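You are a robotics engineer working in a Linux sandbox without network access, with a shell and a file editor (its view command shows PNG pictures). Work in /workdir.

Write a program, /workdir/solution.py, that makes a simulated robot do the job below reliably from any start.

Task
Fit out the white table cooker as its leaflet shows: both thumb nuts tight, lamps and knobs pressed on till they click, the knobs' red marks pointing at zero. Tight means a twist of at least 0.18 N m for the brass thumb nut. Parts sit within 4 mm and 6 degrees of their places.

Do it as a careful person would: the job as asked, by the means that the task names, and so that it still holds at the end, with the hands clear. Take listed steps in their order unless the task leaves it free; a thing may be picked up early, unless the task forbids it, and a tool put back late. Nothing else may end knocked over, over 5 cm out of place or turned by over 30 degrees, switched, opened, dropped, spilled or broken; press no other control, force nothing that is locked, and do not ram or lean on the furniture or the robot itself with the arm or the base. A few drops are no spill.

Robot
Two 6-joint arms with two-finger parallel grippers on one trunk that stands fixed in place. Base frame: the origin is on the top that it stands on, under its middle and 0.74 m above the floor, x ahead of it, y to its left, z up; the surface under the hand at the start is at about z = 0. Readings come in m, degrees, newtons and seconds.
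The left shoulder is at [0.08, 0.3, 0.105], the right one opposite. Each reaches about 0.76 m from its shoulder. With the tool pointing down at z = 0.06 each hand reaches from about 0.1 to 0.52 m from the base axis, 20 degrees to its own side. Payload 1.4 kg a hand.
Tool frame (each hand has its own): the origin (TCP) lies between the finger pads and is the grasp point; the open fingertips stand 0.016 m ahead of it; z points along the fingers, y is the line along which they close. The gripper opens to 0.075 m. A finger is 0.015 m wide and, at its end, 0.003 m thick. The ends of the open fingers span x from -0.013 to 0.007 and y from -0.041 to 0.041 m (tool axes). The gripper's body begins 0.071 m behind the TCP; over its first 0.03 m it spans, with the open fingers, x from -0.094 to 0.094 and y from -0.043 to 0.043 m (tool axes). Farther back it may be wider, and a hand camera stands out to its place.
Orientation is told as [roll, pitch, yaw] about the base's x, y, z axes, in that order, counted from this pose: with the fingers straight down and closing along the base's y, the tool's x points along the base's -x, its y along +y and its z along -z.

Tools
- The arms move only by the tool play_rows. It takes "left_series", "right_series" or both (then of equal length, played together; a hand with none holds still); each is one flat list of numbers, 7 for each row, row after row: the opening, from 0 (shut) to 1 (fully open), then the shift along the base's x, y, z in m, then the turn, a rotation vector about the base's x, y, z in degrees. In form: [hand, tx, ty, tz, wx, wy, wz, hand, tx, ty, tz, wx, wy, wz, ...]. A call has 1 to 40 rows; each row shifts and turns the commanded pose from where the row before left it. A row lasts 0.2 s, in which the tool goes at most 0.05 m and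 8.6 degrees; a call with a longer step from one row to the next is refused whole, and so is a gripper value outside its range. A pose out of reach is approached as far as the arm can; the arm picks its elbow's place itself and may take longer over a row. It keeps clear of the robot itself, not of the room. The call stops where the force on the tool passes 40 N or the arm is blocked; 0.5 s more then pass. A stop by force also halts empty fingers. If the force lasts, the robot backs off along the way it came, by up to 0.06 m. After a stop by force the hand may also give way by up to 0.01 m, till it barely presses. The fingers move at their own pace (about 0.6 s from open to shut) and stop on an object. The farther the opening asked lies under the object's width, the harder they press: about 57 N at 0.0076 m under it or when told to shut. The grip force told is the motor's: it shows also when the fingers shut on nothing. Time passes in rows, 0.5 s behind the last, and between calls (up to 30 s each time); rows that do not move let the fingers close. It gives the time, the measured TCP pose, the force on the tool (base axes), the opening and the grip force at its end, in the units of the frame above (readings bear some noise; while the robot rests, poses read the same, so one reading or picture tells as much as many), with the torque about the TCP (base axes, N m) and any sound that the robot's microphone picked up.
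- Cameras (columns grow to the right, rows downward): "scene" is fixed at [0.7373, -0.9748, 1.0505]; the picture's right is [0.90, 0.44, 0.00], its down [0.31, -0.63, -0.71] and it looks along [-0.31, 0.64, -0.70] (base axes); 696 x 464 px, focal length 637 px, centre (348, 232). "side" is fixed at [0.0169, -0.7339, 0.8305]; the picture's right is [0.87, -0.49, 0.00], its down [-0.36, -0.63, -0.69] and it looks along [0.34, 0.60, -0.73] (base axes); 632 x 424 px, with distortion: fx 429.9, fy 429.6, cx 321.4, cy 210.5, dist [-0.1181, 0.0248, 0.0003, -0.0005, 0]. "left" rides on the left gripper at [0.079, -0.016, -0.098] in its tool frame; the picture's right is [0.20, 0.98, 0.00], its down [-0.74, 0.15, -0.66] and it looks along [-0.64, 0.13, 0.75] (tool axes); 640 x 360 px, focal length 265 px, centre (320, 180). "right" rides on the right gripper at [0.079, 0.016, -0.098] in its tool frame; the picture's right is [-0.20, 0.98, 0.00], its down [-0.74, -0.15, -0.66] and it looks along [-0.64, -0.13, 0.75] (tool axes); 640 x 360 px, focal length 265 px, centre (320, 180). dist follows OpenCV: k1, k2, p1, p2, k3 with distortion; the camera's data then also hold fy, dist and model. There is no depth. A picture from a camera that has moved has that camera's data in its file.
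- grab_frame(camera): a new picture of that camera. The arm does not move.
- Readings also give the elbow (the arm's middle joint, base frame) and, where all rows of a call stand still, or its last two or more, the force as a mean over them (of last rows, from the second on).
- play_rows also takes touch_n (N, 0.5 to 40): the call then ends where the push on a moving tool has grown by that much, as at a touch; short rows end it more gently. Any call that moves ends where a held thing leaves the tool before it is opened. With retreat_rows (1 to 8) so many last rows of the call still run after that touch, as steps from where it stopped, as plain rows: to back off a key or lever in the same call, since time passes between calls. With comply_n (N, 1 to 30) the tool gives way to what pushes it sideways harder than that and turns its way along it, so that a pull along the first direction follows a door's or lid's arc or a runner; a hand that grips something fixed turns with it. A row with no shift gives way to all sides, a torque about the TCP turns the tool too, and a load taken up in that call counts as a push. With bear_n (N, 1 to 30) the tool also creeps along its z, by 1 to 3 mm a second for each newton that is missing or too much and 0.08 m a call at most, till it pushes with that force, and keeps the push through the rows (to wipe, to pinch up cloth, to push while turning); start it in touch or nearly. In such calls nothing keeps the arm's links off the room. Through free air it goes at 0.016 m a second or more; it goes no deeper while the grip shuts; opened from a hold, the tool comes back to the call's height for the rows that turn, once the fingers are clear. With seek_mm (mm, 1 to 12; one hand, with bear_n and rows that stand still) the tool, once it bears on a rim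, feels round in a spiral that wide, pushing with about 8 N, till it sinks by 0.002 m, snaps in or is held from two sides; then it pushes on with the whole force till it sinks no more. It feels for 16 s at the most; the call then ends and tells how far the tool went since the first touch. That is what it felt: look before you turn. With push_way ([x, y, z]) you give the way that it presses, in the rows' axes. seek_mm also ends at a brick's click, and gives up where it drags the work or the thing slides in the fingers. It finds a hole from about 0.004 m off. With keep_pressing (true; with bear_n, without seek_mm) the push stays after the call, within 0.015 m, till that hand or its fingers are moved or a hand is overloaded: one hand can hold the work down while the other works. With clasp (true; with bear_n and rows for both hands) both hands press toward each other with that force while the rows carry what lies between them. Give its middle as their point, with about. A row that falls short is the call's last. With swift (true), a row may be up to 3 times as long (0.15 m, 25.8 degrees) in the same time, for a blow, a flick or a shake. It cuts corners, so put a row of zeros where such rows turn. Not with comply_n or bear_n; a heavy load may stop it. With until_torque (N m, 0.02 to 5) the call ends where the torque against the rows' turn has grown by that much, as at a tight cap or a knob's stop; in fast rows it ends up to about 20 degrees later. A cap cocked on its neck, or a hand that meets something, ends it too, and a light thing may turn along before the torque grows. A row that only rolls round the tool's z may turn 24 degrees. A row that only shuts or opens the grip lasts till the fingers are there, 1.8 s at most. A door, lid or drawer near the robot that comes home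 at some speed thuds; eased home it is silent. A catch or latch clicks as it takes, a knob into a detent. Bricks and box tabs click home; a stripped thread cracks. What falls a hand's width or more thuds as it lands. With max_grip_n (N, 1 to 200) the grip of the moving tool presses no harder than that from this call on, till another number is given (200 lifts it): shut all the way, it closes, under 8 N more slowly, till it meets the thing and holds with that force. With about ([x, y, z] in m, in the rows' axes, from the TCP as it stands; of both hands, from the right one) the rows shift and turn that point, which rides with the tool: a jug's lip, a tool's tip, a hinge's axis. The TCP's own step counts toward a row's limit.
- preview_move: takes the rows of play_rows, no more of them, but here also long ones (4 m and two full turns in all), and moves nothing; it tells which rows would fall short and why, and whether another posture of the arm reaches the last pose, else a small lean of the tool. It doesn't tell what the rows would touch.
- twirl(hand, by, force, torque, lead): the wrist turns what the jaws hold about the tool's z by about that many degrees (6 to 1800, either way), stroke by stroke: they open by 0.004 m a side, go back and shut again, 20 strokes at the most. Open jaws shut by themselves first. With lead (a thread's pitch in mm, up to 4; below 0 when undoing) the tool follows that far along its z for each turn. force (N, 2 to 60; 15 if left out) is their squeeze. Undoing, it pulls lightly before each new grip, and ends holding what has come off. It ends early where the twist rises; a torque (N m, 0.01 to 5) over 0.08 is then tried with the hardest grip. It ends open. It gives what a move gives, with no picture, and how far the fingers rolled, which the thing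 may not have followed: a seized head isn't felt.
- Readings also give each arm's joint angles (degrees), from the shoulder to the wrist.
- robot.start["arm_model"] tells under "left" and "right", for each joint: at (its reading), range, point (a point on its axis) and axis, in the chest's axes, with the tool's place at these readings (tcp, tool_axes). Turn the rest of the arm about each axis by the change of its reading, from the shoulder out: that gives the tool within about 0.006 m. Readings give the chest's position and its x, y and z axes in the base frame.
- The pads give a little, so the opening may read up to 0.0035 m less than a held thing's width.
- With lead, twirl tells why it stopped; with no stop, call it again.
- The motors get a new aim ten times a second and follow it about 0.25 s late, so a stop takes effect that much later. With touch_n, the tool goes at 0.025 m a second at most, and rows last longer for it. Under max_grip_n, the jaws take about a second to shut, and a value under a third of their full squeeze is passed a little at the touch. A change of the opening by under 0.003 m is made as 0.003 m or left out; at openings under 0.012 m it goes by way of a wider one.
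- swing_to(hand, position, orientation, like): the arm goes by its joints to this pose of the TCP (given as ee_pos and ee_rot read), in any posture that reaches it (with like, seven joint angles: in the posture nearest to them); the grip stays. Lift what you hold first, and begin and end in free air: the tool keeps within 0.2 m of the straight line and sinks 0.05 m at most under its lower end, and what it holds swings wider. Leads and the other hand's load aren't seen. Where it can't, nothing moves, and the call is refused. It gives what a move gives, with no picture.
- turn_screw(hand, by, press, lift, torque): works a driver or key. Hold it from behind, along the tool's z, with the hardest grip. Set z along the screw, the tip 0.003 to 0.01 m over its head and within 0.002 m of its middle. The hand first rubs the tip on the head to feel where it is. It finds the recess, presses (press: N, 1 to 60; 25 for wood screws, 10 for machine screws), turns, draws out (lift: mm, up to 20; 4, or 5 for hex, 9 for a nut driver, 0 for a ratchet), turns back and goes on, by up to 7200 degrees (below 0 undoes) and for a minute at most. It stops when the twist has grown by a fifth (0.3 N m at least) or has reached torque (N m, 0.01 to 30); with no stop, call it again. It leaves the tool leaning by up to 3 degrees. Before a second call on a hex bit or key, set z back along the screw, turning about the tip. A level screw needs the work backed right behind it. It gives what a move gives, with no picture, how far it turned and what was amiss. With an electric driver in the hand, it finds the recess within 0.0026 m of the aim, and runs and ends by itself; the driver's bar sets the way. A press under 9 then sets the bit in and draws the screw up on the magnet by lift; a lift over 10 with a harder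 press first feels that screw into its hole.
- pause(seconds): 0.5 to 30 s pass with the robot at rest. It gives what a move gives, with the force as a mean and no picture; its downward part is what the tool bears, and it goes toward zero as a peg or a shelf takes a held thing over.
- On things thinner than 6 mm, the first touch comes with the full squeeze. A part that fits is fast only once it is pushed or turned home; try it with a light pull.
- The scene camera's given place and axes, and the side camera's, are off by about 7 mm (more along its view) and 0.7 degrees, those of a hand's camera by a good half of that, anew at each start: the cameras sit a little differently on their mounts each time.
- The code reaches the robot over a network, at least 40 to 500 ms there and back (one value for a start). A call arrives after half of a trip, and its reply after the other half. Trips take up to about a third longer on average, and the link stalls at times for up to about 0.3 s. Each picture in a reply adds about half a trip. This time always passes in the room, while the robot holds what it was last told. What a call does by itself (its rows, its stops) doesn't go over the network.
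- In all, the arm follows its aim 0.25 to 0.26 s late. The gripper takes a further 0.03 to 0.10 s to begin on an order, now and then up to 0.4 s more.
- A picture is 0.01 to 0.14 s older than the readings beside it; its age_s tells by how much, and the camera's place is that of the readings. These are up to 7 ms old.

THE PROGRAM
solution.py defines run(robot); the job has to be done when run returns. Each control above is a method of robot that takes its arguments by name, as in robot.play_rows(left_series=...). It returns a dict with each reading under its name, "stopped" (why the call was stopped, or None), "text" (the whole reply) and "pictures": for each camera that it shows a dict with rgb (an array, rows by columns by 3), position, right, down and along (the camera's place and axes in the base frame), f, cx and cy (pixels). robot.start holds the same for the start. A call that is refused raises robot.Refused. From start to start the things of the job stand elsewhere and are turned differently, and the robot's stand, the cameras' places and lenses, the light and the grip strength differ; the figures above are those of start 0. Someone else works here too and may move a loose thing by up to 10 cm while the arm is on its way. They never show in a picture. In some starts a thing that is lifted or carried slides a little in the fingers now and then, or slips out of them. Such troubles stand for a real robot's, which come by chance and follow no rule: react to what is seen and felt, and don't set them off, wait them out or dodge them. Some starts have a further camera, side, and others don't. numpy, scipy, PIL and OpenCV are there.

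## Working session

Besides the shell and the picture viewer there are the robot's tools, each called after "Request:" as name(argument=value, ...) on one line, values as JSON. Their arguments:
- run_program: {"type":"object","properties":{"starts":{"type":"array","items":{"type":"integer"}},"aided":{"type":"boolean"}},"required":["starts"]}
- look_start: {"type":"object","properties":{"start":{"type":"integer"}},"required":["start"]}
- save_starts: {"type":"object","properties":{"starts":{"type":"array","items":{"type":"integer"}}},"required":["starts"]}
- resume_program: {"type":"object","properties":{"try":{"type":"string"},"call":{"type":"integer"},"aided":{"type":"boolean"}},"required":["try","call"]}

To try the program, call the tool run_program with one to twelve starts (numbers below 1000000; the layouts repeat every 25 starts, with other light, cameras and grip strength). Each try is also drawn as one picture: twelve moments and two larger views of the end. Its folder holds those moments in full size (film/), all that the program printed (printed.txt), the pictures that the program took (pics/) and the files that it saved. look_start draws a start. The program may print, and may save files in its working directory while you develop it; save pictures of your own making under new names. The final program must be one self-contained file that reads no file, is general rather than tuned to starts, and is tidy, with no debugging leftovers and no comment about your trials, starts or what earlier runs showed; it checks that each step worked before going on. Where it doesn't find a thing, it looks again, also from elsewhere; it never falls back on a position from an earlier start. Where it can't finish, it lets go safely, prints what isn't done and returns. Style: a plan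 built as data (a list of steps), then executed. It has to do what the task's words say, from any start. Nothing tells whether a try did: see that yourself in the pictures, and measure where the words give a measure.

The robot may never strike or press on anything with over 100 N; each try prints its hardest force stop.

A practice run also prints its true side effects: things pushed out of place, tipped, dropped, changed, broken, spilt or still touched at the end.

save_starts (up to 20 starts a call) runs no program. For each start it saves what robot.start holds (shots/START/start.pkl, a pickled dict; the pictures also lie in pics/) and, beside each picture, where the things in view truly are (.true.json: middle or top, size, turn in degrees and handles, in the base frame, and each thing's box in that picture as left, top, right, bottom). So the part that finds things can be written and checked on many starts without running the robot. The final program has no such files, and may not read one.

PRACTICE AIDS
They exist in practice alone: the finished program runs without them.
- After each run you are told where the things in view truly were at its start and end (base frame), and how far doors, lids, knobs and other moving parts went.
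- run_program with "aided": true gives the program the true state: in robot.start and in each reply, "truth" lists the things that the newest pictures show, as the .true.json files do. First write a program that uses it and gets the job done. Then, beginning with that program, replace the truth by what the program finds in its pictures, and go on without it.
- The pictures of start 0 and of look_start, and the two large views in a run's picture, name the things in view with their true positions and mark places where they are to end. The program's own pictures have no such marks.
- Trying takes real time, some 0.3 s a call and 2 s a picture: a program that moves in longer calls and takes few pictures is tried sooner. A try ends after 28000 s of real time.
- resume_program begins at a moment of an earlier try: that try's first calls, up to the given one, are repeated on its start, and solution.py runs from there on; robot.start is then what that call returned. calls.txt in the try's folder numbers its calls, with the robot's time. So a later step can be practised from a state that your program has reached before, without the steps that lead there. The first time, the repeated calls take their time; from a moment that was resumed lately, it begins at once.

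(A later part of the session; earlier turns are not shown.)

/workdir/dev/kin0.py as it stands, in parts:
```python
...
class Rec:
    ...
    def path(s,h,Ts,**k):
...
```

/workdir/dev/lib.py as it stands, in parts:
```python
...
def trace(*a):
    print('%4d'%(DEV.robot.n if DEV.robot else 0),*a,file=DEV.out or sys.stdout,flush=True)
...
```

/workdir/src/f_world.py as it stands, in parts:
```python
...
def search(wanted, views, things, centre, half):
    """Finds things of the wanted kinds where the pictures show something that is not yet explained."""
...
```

View /workdir/runs/031_start150/film.png

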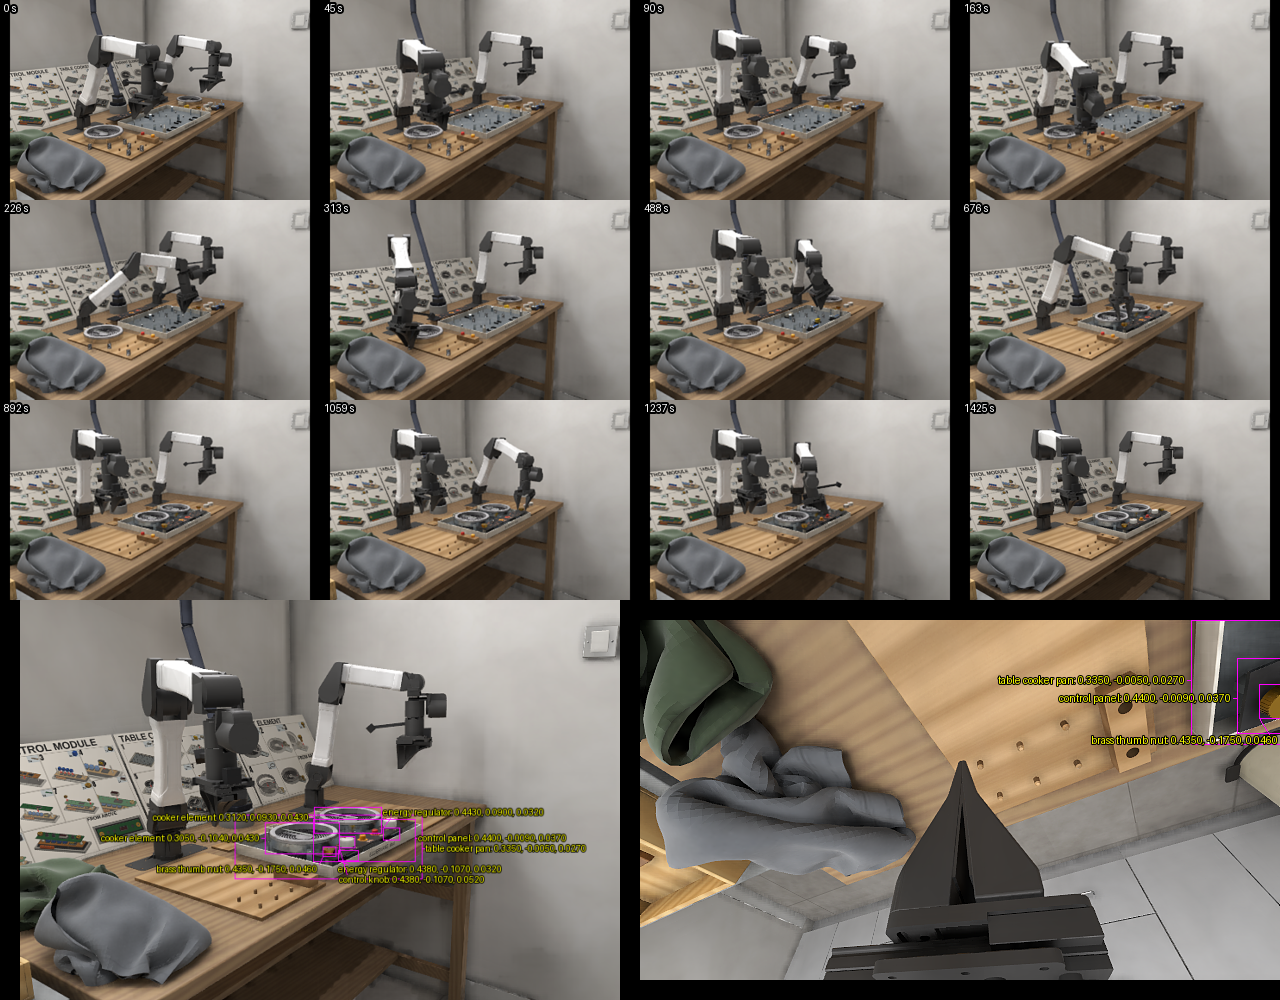

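```bash
cd /workdir && cat > dev/fin.py <<'EOF'
# montage of the last review pictures: python3 dev/fin.py 'runs/031_*' out [n per side]
import sys,glob,cv2,numpy as np,os,json
rows=[]
for d in sorted(glob.glob(sys.argv[1])):
    fs=sorted(glob.glob(d+'/pics/*.png'),key=lambda f:int(os.path.basename(f).split('_')[0]))[-6:]
    def score(f):
        im=cv2.imread(f).astype(int);b,g,r=im[...,0],im[...,1],im[...,2]
        return ((r>120)&(r>2.2*g)&(r>2.2*b)).sum()
    pick=[max([f for f in fs if s in f],key=score) for s in ('right','left')]
    ims=[cv2.imread(f) for f in pick]
    for im,f in zip(ims,pick): cv2.putText(im,d.split('start')[-1]+' '+os.path.basename(f),(5,350),0,.6,(0,255,255),2)
    rows.append(np.hstack(ims))
n=int(sys.argv[3]) if len(sys.argv)>3 else 5
for k in range(0,len(rows),n): cv2.imwrite('v/%s%d.png'%(sys.argv[2],k//n),np.vstack(rows[k:k+n]))
EOF
python3 dev/fin.py 'runs/031_*' fin 4; ls v/fin*
```

```text
v/fin0.png
v/fin1.png
v/fin2.png
```

View /workdir/v/fin0.png

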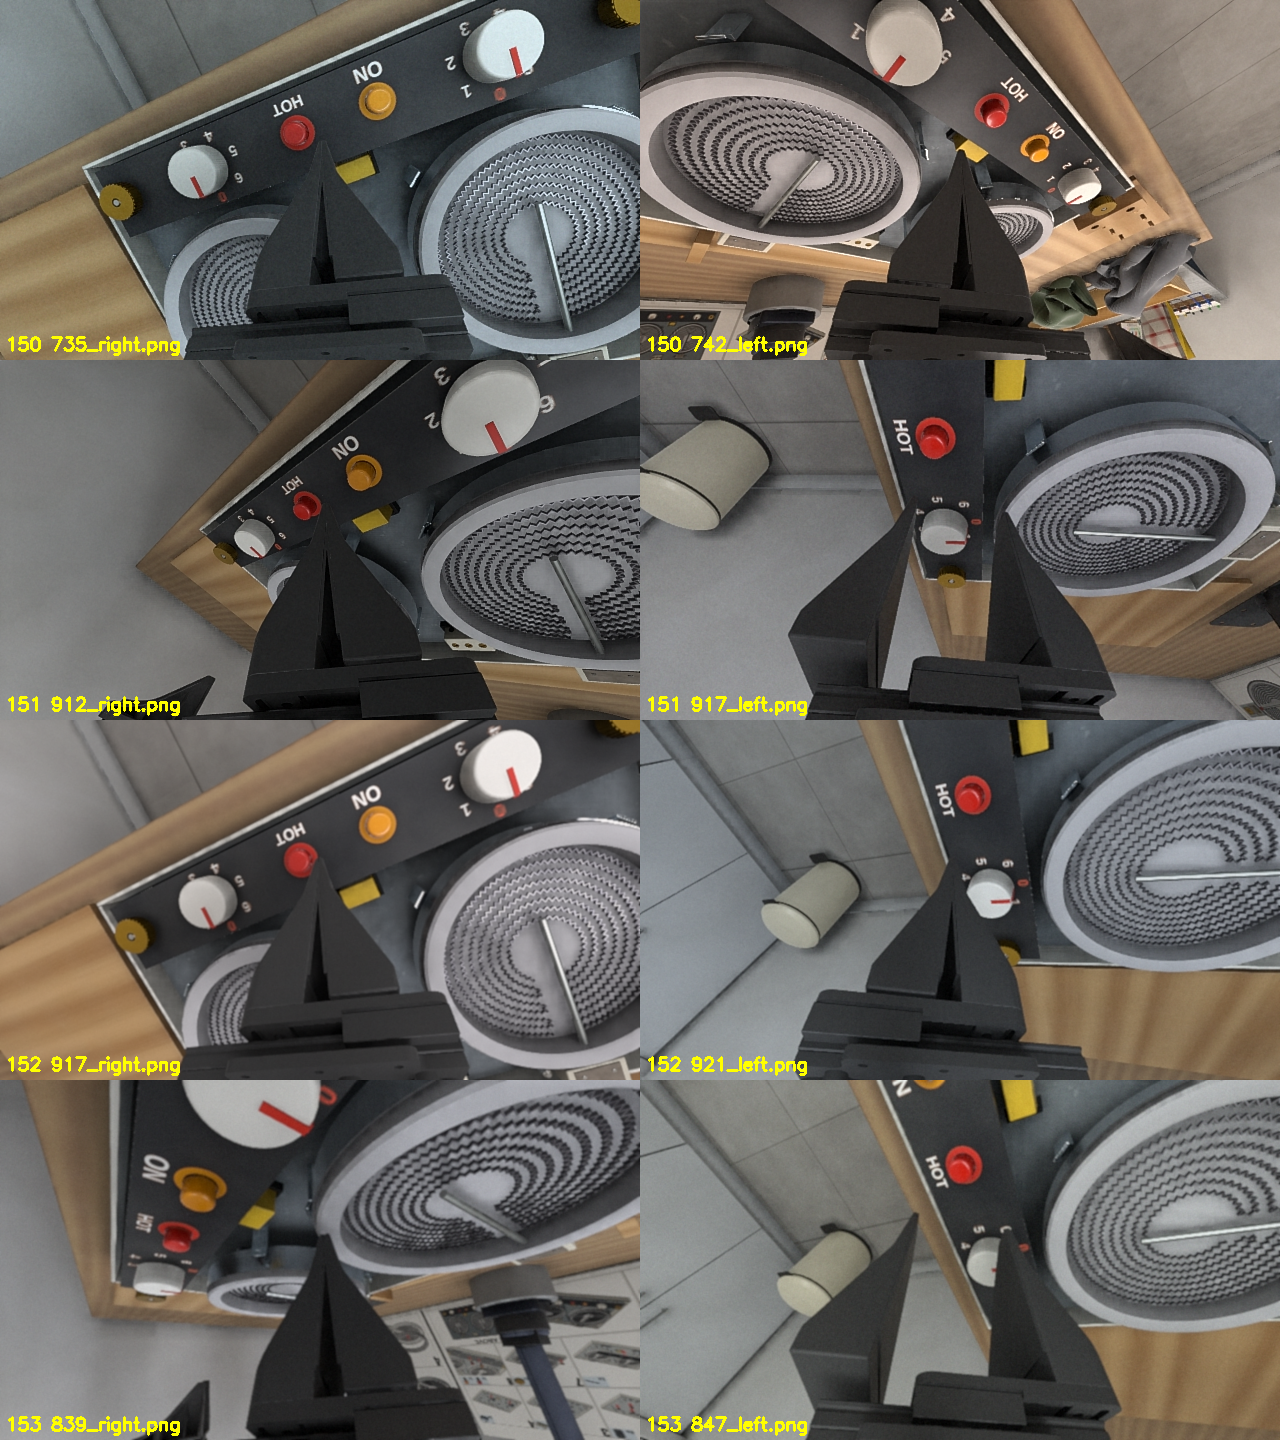

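View /workdir/v/fin1.png

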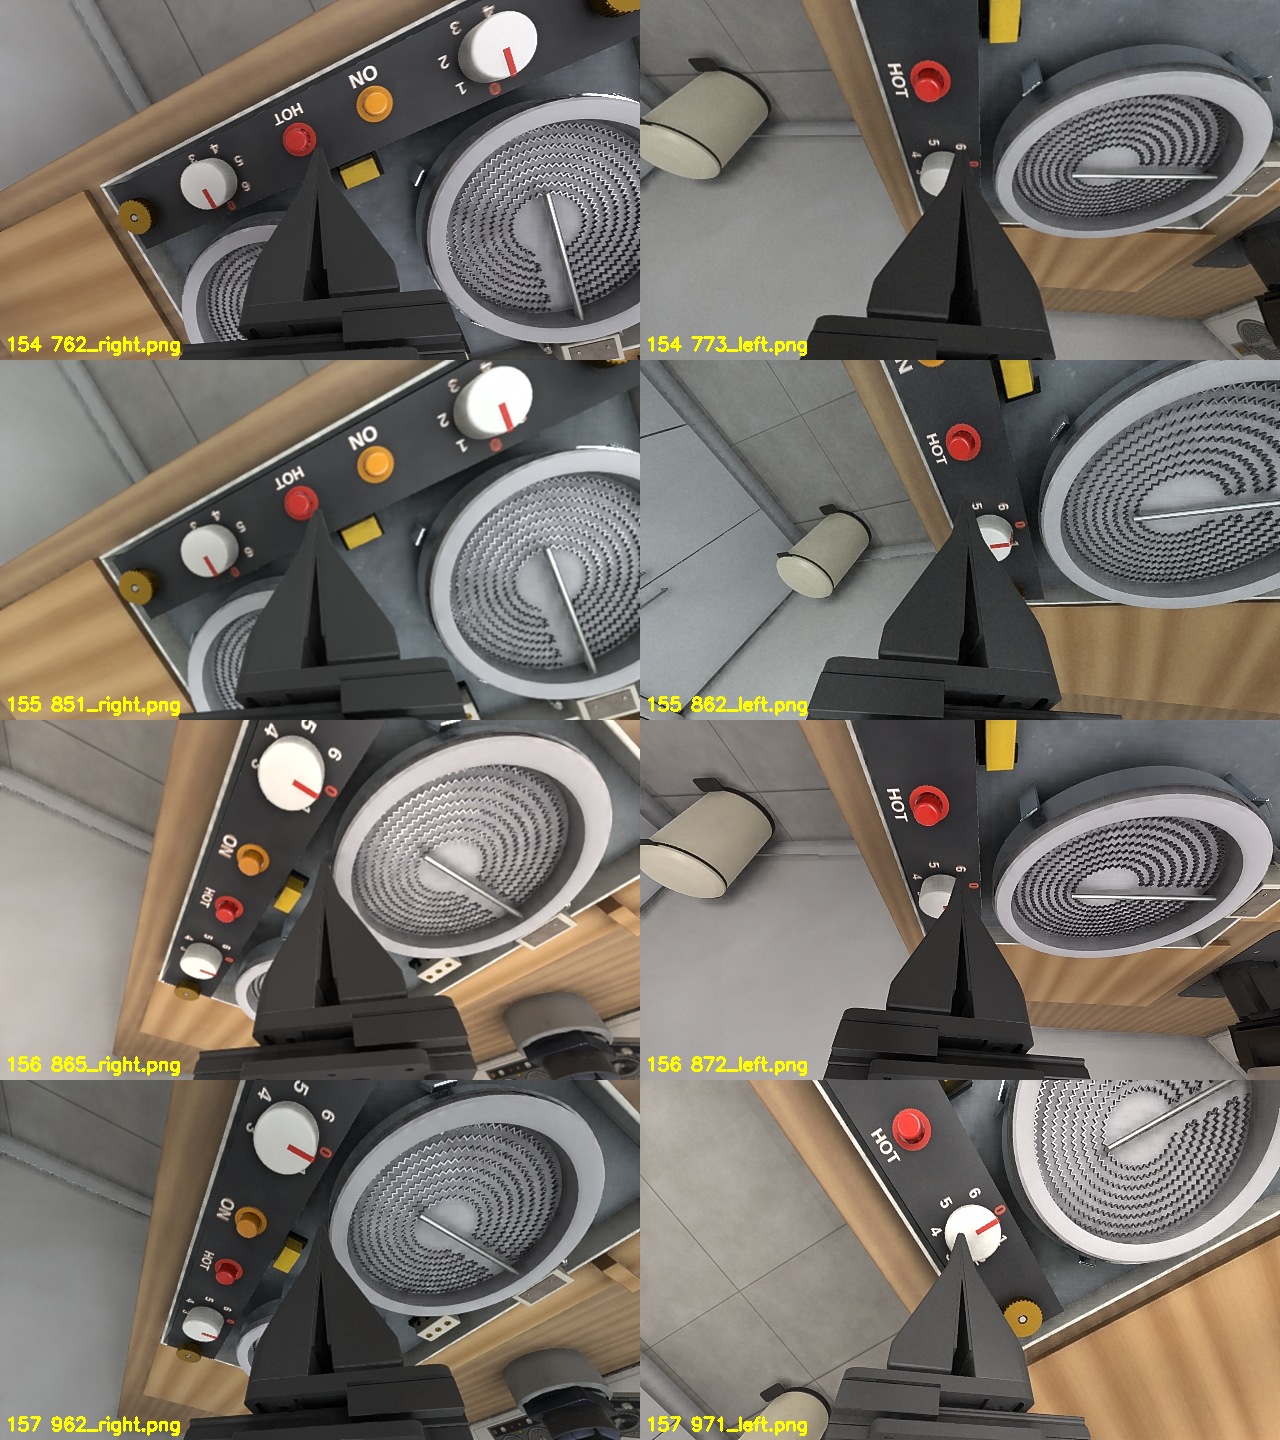

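View /workdir/v/fin2.png

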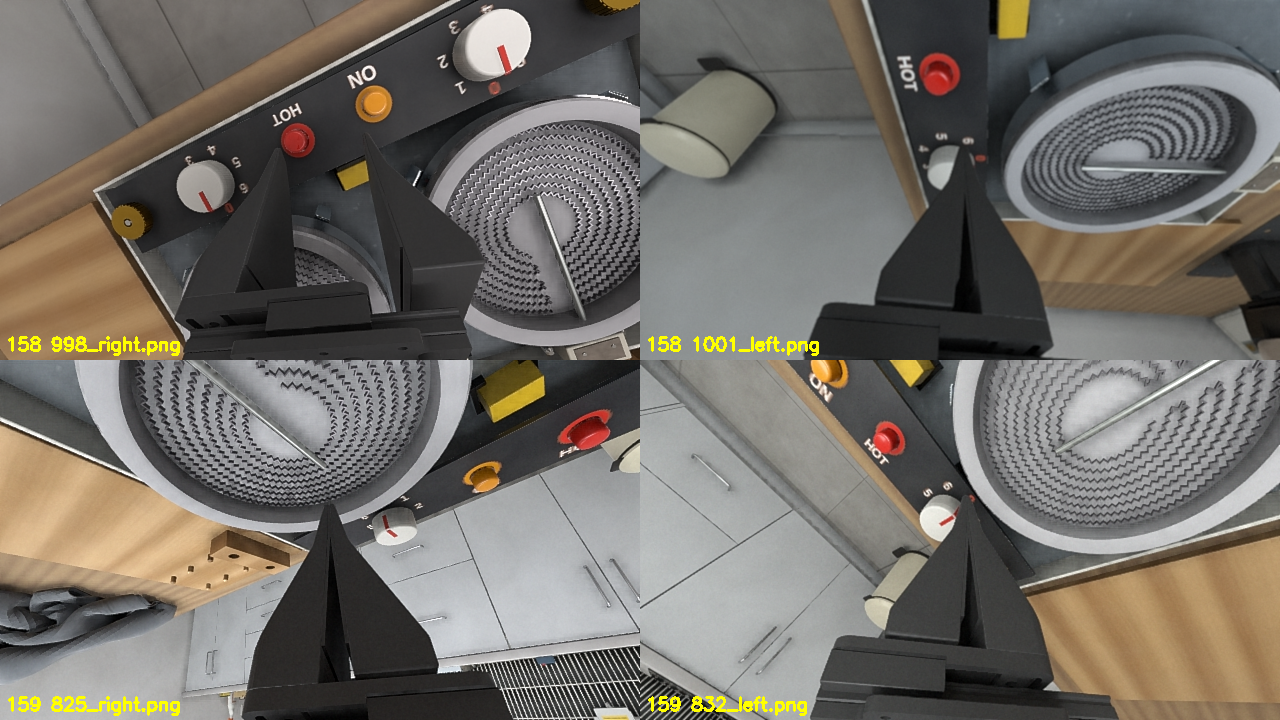

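```bash
cd /workdir
cp -r src /tmp/src_031; grep -n -A22 "===== 18 \|===== 15 " runs/028_start138/trace.txt | grep -v "pan sup" | cut -c1-190 | head -90
```

```text
465: 441 ===== 15 run down right thumb nut try 1 t 767 real 1492
467- 444 straddle right 245 tilt 0 [0.0 0.4 3.7 | 0.4 -0.6 0.2]
468- 446 stroke 0 [-0.04, 0.03, 0.03] [1.1, -1.0, 3.6] grip 14.0 [-0.1 -1.3 1.5 | -0.2 0.2 0.4]
469- 450 stroke 1 [0.06, -0.02, 0.04] [1.2, -1.2, 1.0] grip 8.1 [-0.1 -1.0 -2.0 | -0.7 0.1 0.6]
470- 454 stroke 2 [-0.03, 0.07, 0.03] [2.1, -0.2, 2.0] grip 10.3 [0.0 0.0 -2.2 | -0.6 -0.2 0.5]
471- 458 stroke 3 [0.04, 0.0, 0.04] [1.6, -0.9, 1.6] grip 14.0 [-0.4 -0.8 -1.9 | -0.9 -0.3 0.4]
472- 462 stroke 4 [-0.01, 0.0, 0.04] [1.3, -1.1, 1.7] grip 11.1 [-0.4 -1.1 -1.4 | -0.7 -0.2 0.2]
473- 466 stroke 5 [0.04, -0.11, -0.02] [2.0, -2.2, 2.2] grip 13.7 [-0.5 -1.3 -0.7 | -0.8 -0.2 0.5]
474- 470 stroke 6 [-0.02, -0.08, 0.01] [1.3, -1.8, 2.7] grip 13.5 [-0.4 -2.5 -2.0 | -1.0 0.2 0.4]
475- 474 stroke 7 [-0.06, 0.1, 0.0] [2.4, -1.7, 1.8] grip 13.5 [-0.2 -1.2 -1.7 | -0.5 -0.2 0.2]
476- 478 stroke 8 [0.01, -0.02, 0.05] [1.5, -0.1, 2.0] grip 14.2 [-0.3 -1.1 -2.4 | -0.5 -0.4 0.3]
477- 482 STOP stopped in row 17 (right hand): the torque grew by the amount asked; the commanded pose is now the measured one [-0.1, 0.0, -0.05] 0.0234
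478- 484 ===== 16 tighten right thumb nut try 1 t 966 real 1891
480- 488 straddle right 245 tilt 0 [0.3 -0.9 3.3 | 0.2 -0.2 0.0]
481- 490 twist [-1.4 0.2 -0.5 | -0.3 0.3 -2.2] [0.02, 0.21, 0.13] 0.0246
482- 491 twist [-1.4 -0.0 -0.5 | -0.3 0.4 -6.1] [-0.09, -0.02, 0.21] 0.0246
483- 492 twist [-1.2 -0.2 -0.2 | -0.5 0.5 -9.6] [-0.11, 0.08, 0.23] 0.0246
484- 493 twist [-1.1 0.2 -0.4 | -0.5 0.4 -13.1] [0.01, 0.19, 0.32] 0.0246
485- 494 twist [-1.0 0.2 -0.2 | -0.4 0.4 -16.4] [-0.04, 0.21, 0.44] 0.0246
486- 495 twist [-1.2 0.2 -0.1 | -0.5 0.5 -20.3] [-0.01, 0.11, 0.45] 0.0246
487- 496 twist [-1.2 0.2 -0.4 | -0.6 0.6 -23.9] [-0.06, -0.04, 0.52] 0.0246
--
521: 526 ===== 18 run down left thumb nut try 1 t 1023 real 1988
523- 529 straddle left 250 tilt 0 [0.2 -1.2 2.2 | 0.0 -0.3 -0.2]
524- 531 stroke 0 [-0.03, -0.01, 0.02] [1.1, -0.6, 2.0] grip 12.4 [0.1 -0.5 -1.6 | 0.3 0.3 0.3]
525- 535 stroke 1 [0.06, 0.0, 0.04] [2.0, -1.2, 1.4] grip 13.8 [0.4 -0.3 -2.0 | -0.0 0.7 0.3]
526- 539 stroke 2 [-0.06, 0.0, 0.03] [0.2, -0.7, 1.2] grip 12.1 [0.0 -0.6 -1.1 | -0.2 0.8 0.5]
527- 543 stroke 3 [0.07, 0.03, 0.04] [0.5, -1.2, 2.7] grip 14.4 [-0.4 -0.9 -0.9 | -0.4 0.9 0.3]
528- 547 stroke 4 [-0.07, -0.01, 0.01] [0.6, -0.3, 1.0] grip 12.6 [0.5 -0.4 -1.5 | -0.2 0.7 0.8]
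529- 551 stroke 5 [0.05, -0.03, 0.04] [1.3, -1.5, 1.4] grip 9.0 [-0.0 -0.6 -2.6 | -0.2 1.0 0.3]
530- 555 stroke 6 [0.03, 0.09, 0.04] [2.1, -1.3, 2.7] grip 11.9 [-0.3 -0.5 -1.4 | -0.4 0.4 0.2]
531- 559 stroke 7 [0.04, -0.02, 0.0] [1.7, -0.8, 0.5] grip 13.4 [-0.5 -0.8 -3.3 | -0.3 0.6 0.7]
532- 563 stroke 8 [-0.06, -0.04, 0.14] [1.6, -0.3, 1.8] grip 12.6 [-0.8 -0.8 -2.6 | -0.6 0.7 1.2]
533- 567 STOP stopped in row 17 (left hand): the held thing left the tool; the commanded pose is now the measured one [-0.04, -0.01, 0.0] 0.0032
534- 569 ===== 19 tighten left thumb nut try 1 t 1219 real 2376
536- 573 straddle left 250 tilt 0 [-1.0 -1.0 0.4 | -0.3 -0.2 -0.2]
537- 575 twist [-0.6 0.9 -0.3 | -0.4 0.2 -2.8] [0.15, 0.22, 0.03] 0.024
538- 576 twist [-1.3 -0.1 -0.6 | -0.2 0.1 -7.2] [0.15, 0.35, 0.04] 0.0234
539- 577 twist [-1.6 -0.1 -0.6 | -0.2 0.5 -10.4] [0.01, 0.01, 0.22] 0.023
540- 578 twist [-1.8 0.2 -0.6 | -0.2 0.8 -13.8] [-0.08, 0.07, 0.21] 0.023
541- 579 twist [-1.8 0.4 -0.6 | -0.3 0.6 -17.5] [0.06, 0.16, 0.34] 0.023
542- 580 twist [-1.9 0.5 -0.5 | -0.4 0.8 -20.9] [0.07, 0.16, 0.37] 0.023
543- 581 twist [-1.9 0.6 -0.6 | -0.4 0.8 -24.5] [-0.06, 0.02, 0.44] 0.023
```

```bash
cd /workdir && for d in runs/02[3-8]_start*; do [ -f $d/trace.txt ] && python3 - $d <<'EOF'
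import sys,re
d=sys.argv[1];o=[];cur=None
for l in open(d+'/trace.txt'):
    if '=====' in l:
        if cur is not None: o.append(cur)
        cur=None
        if 'run down' in l: cur='R'+l.split('run down ')[1][0]+':'
        if 'tighten' in l: cur='T:'
    elif cur is not None:
        if ' stroke ' in l: cur+='s'
        if 'STOP' in l: cur+='['+('tq' if 'torque' in l else 'LEFT' if 'left the' in l else '?')+re.search(r'row (\d+)',l).group(1)+']' if re.search(r'row (\d+)',l) else '[S]'
        if ' twist ' in l: cur+='t'
        if 'TROUBLE' in l: cur+='!'+l.split('TROUBLE')[1].strip()[:20]
if o: print(d[5:],' '.join(o))
EOF
done
```

```text
024_start109 Rr:sssssssss[tq6] T:tttttttttttt Rl:sssssssss[tq21] T:tttttttttt
024_start110 Rr:sssssssss[tq6] T:ttttttt Rl:sssssssss[tq11] T:ttttt
024_start111 Rr:sssssss[tq31] T:tttttttttttttttt!the nut still turns Rr:s[tq9] T:tttt Rl:sssssssss[tq19] T:tttttt
024_start112 Rr:sssssssss[LEFT12] T:tttttttt Rl:ssssss[tq32] T:tttttttttttttttt!the nut still turns Rl:ss[tq10] T:ttttttttt
024_start113 Rr:sssssssss[tq14] T:ttttt Rl:sss[tq34] T:tttttttttttttttt!the nut still turns Rl:sssss[tq6] T:tttttttttt
024_start114 Rr:ssssssss[tq34] T:tttttttttt Rl:sssssssss[tq9] T:tttttttt
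024_start115 Rr:sssssssss[tq6] T:tttttttttt Rl:s[tq33] T:tttttttttttttttt!the nut still turns Rl:ssssss[tq31] T:tttttttttt
024_start116 Rr:sssssssss[tq21] T:ttttttttttt Rl:[tq35] T:tttttttttttttttt!the nut still turns Rl:sssssss[tq28] T:tttttttt
024_start117 Rr:s[tq31] T:tttttttttttttttt!the nut still turns Rr:sssssss[tq5] T:tttttttttttt Rl:sssssssss[tq14] T:tttttt
025_start119 Rr:sssssssss[tq20] T:ttttttttt Rl:sssssssss[tq16] T:tttttttttt
025_start120 Rr:sssssssss[LEFT20] T:ttttt Rl:sssssssss[tq17] T:ttttttt
025_start122 Rr:sssssssss[tq12] T:tttttt Rl:ssss[tq32] T:tttttttttttttttt!the nut still turns Rl:sss[tq34] T:tttttttttt
025_start123 Rr:sssssssss[tq18] T:ttttt Rl:sssssssss[tq8] T:tttttt
025_start124 Rr:sssssssss[tq20] T:ttttttttt Rl:s[tq32] T:tttttttttttttttt!the nut still turns Rl:sssssss[tq6] T:tttttt
025_start126 Rr:sssssssss[tq19] T:tttttttt Rl:sssssssss[tq17] T:tttt
025_start129 Rr:sssssssss[tq18] T:tttttt Rl:s[tq10] T:tttttttttttttttt!the nut still turns Rl:sssssss[tq25] T:tttttttt
025_start130 Rr:ss[tq6] T:tttttttttttttttt!the nut still turns Rr:ssssss[tq25] T:tttttt Rl:sssssssss[tq16] T:tttttttt
025_start143 Rr:sssssssss[tq9] T:tttttt Rl:sssssssss[tq18] T:tttttt
026_start121 Rr:ss[tq32] T:tttttttttttttttt!the nut still turns Rr:ssssss[tq11] T:tttttttt Rl:[tq19] T:tttttttttttttttt!the nut still turns Rl:sssssssss[tq6] T:ttttt
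028_start132 Rr:sssssssss[tq10] T:ttttttttttt Rl:s[tq29] T:tttttttttttttttt!the nut still turns Rl:ssssss[tq31] T:tttttttt
028_start133 Rr:sssssssss[tq18] T:tttttt Rl:s[tq32] T:tttttttttttttttt!the nut still turns Rl:sssssss[tq9] T:ttttttttt
028_start134 Rr:sssssssss[tq11] T:tttttttt Rl:sssssssss[tq22] T:ttttt
028_start135 Rr:sssssssss[tq20] T:ttttttttt Rl:sssssssss[tq21] T:tttttttttt
028_start136 Rr:sss[tq34] T:tttttttttttttttt!the nut still turns Rr:sssss[tq7] T:ttttttttttt Rl:s[tq27] T:tttttttttttttttt!the nut still turns Rl:sssssss[tq8] T:ttttttttt
028_start137 Rr:ssssssss[tq35] T:tttttt Rl:sssssssss[tq9] T:tttttt
028_start138 Rr:sssssssss[tq17] T:ttttttt Rl:sssssssss[LEFT17] T:ttttttttt
028_start142 Rr:s[tq32] T:tttttttttttttttt!the nut still turns Rr:sssssss[tq10] T:tttttttttttt Rl:[tq28] T:tttttttttttttttt!the nut still turns Rl:[tq28] T:tttttttttttttttt!the nut still turns Rl:[tq26] T:tttttttttttttttt!the nut still turns Rl:[tq28] T:tttttttttttttttt!the nut still turns Rl:[tq27] T:tttttttttttttttt!the nut still turns Rl:[tq28] T:tttttttttttttttt!the nut still turns Rl:[tq26] T:tttttttttttttttt!the nut still turns Rl:[tq28] T:tttttttttttttttt!the nut still turns Rl:[tq25] T:ttttttt
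028_start146 Rr:sssssssss[tq21] T:ttttttttt Rl:sssssssss[tq22] T:ttttttttt
```

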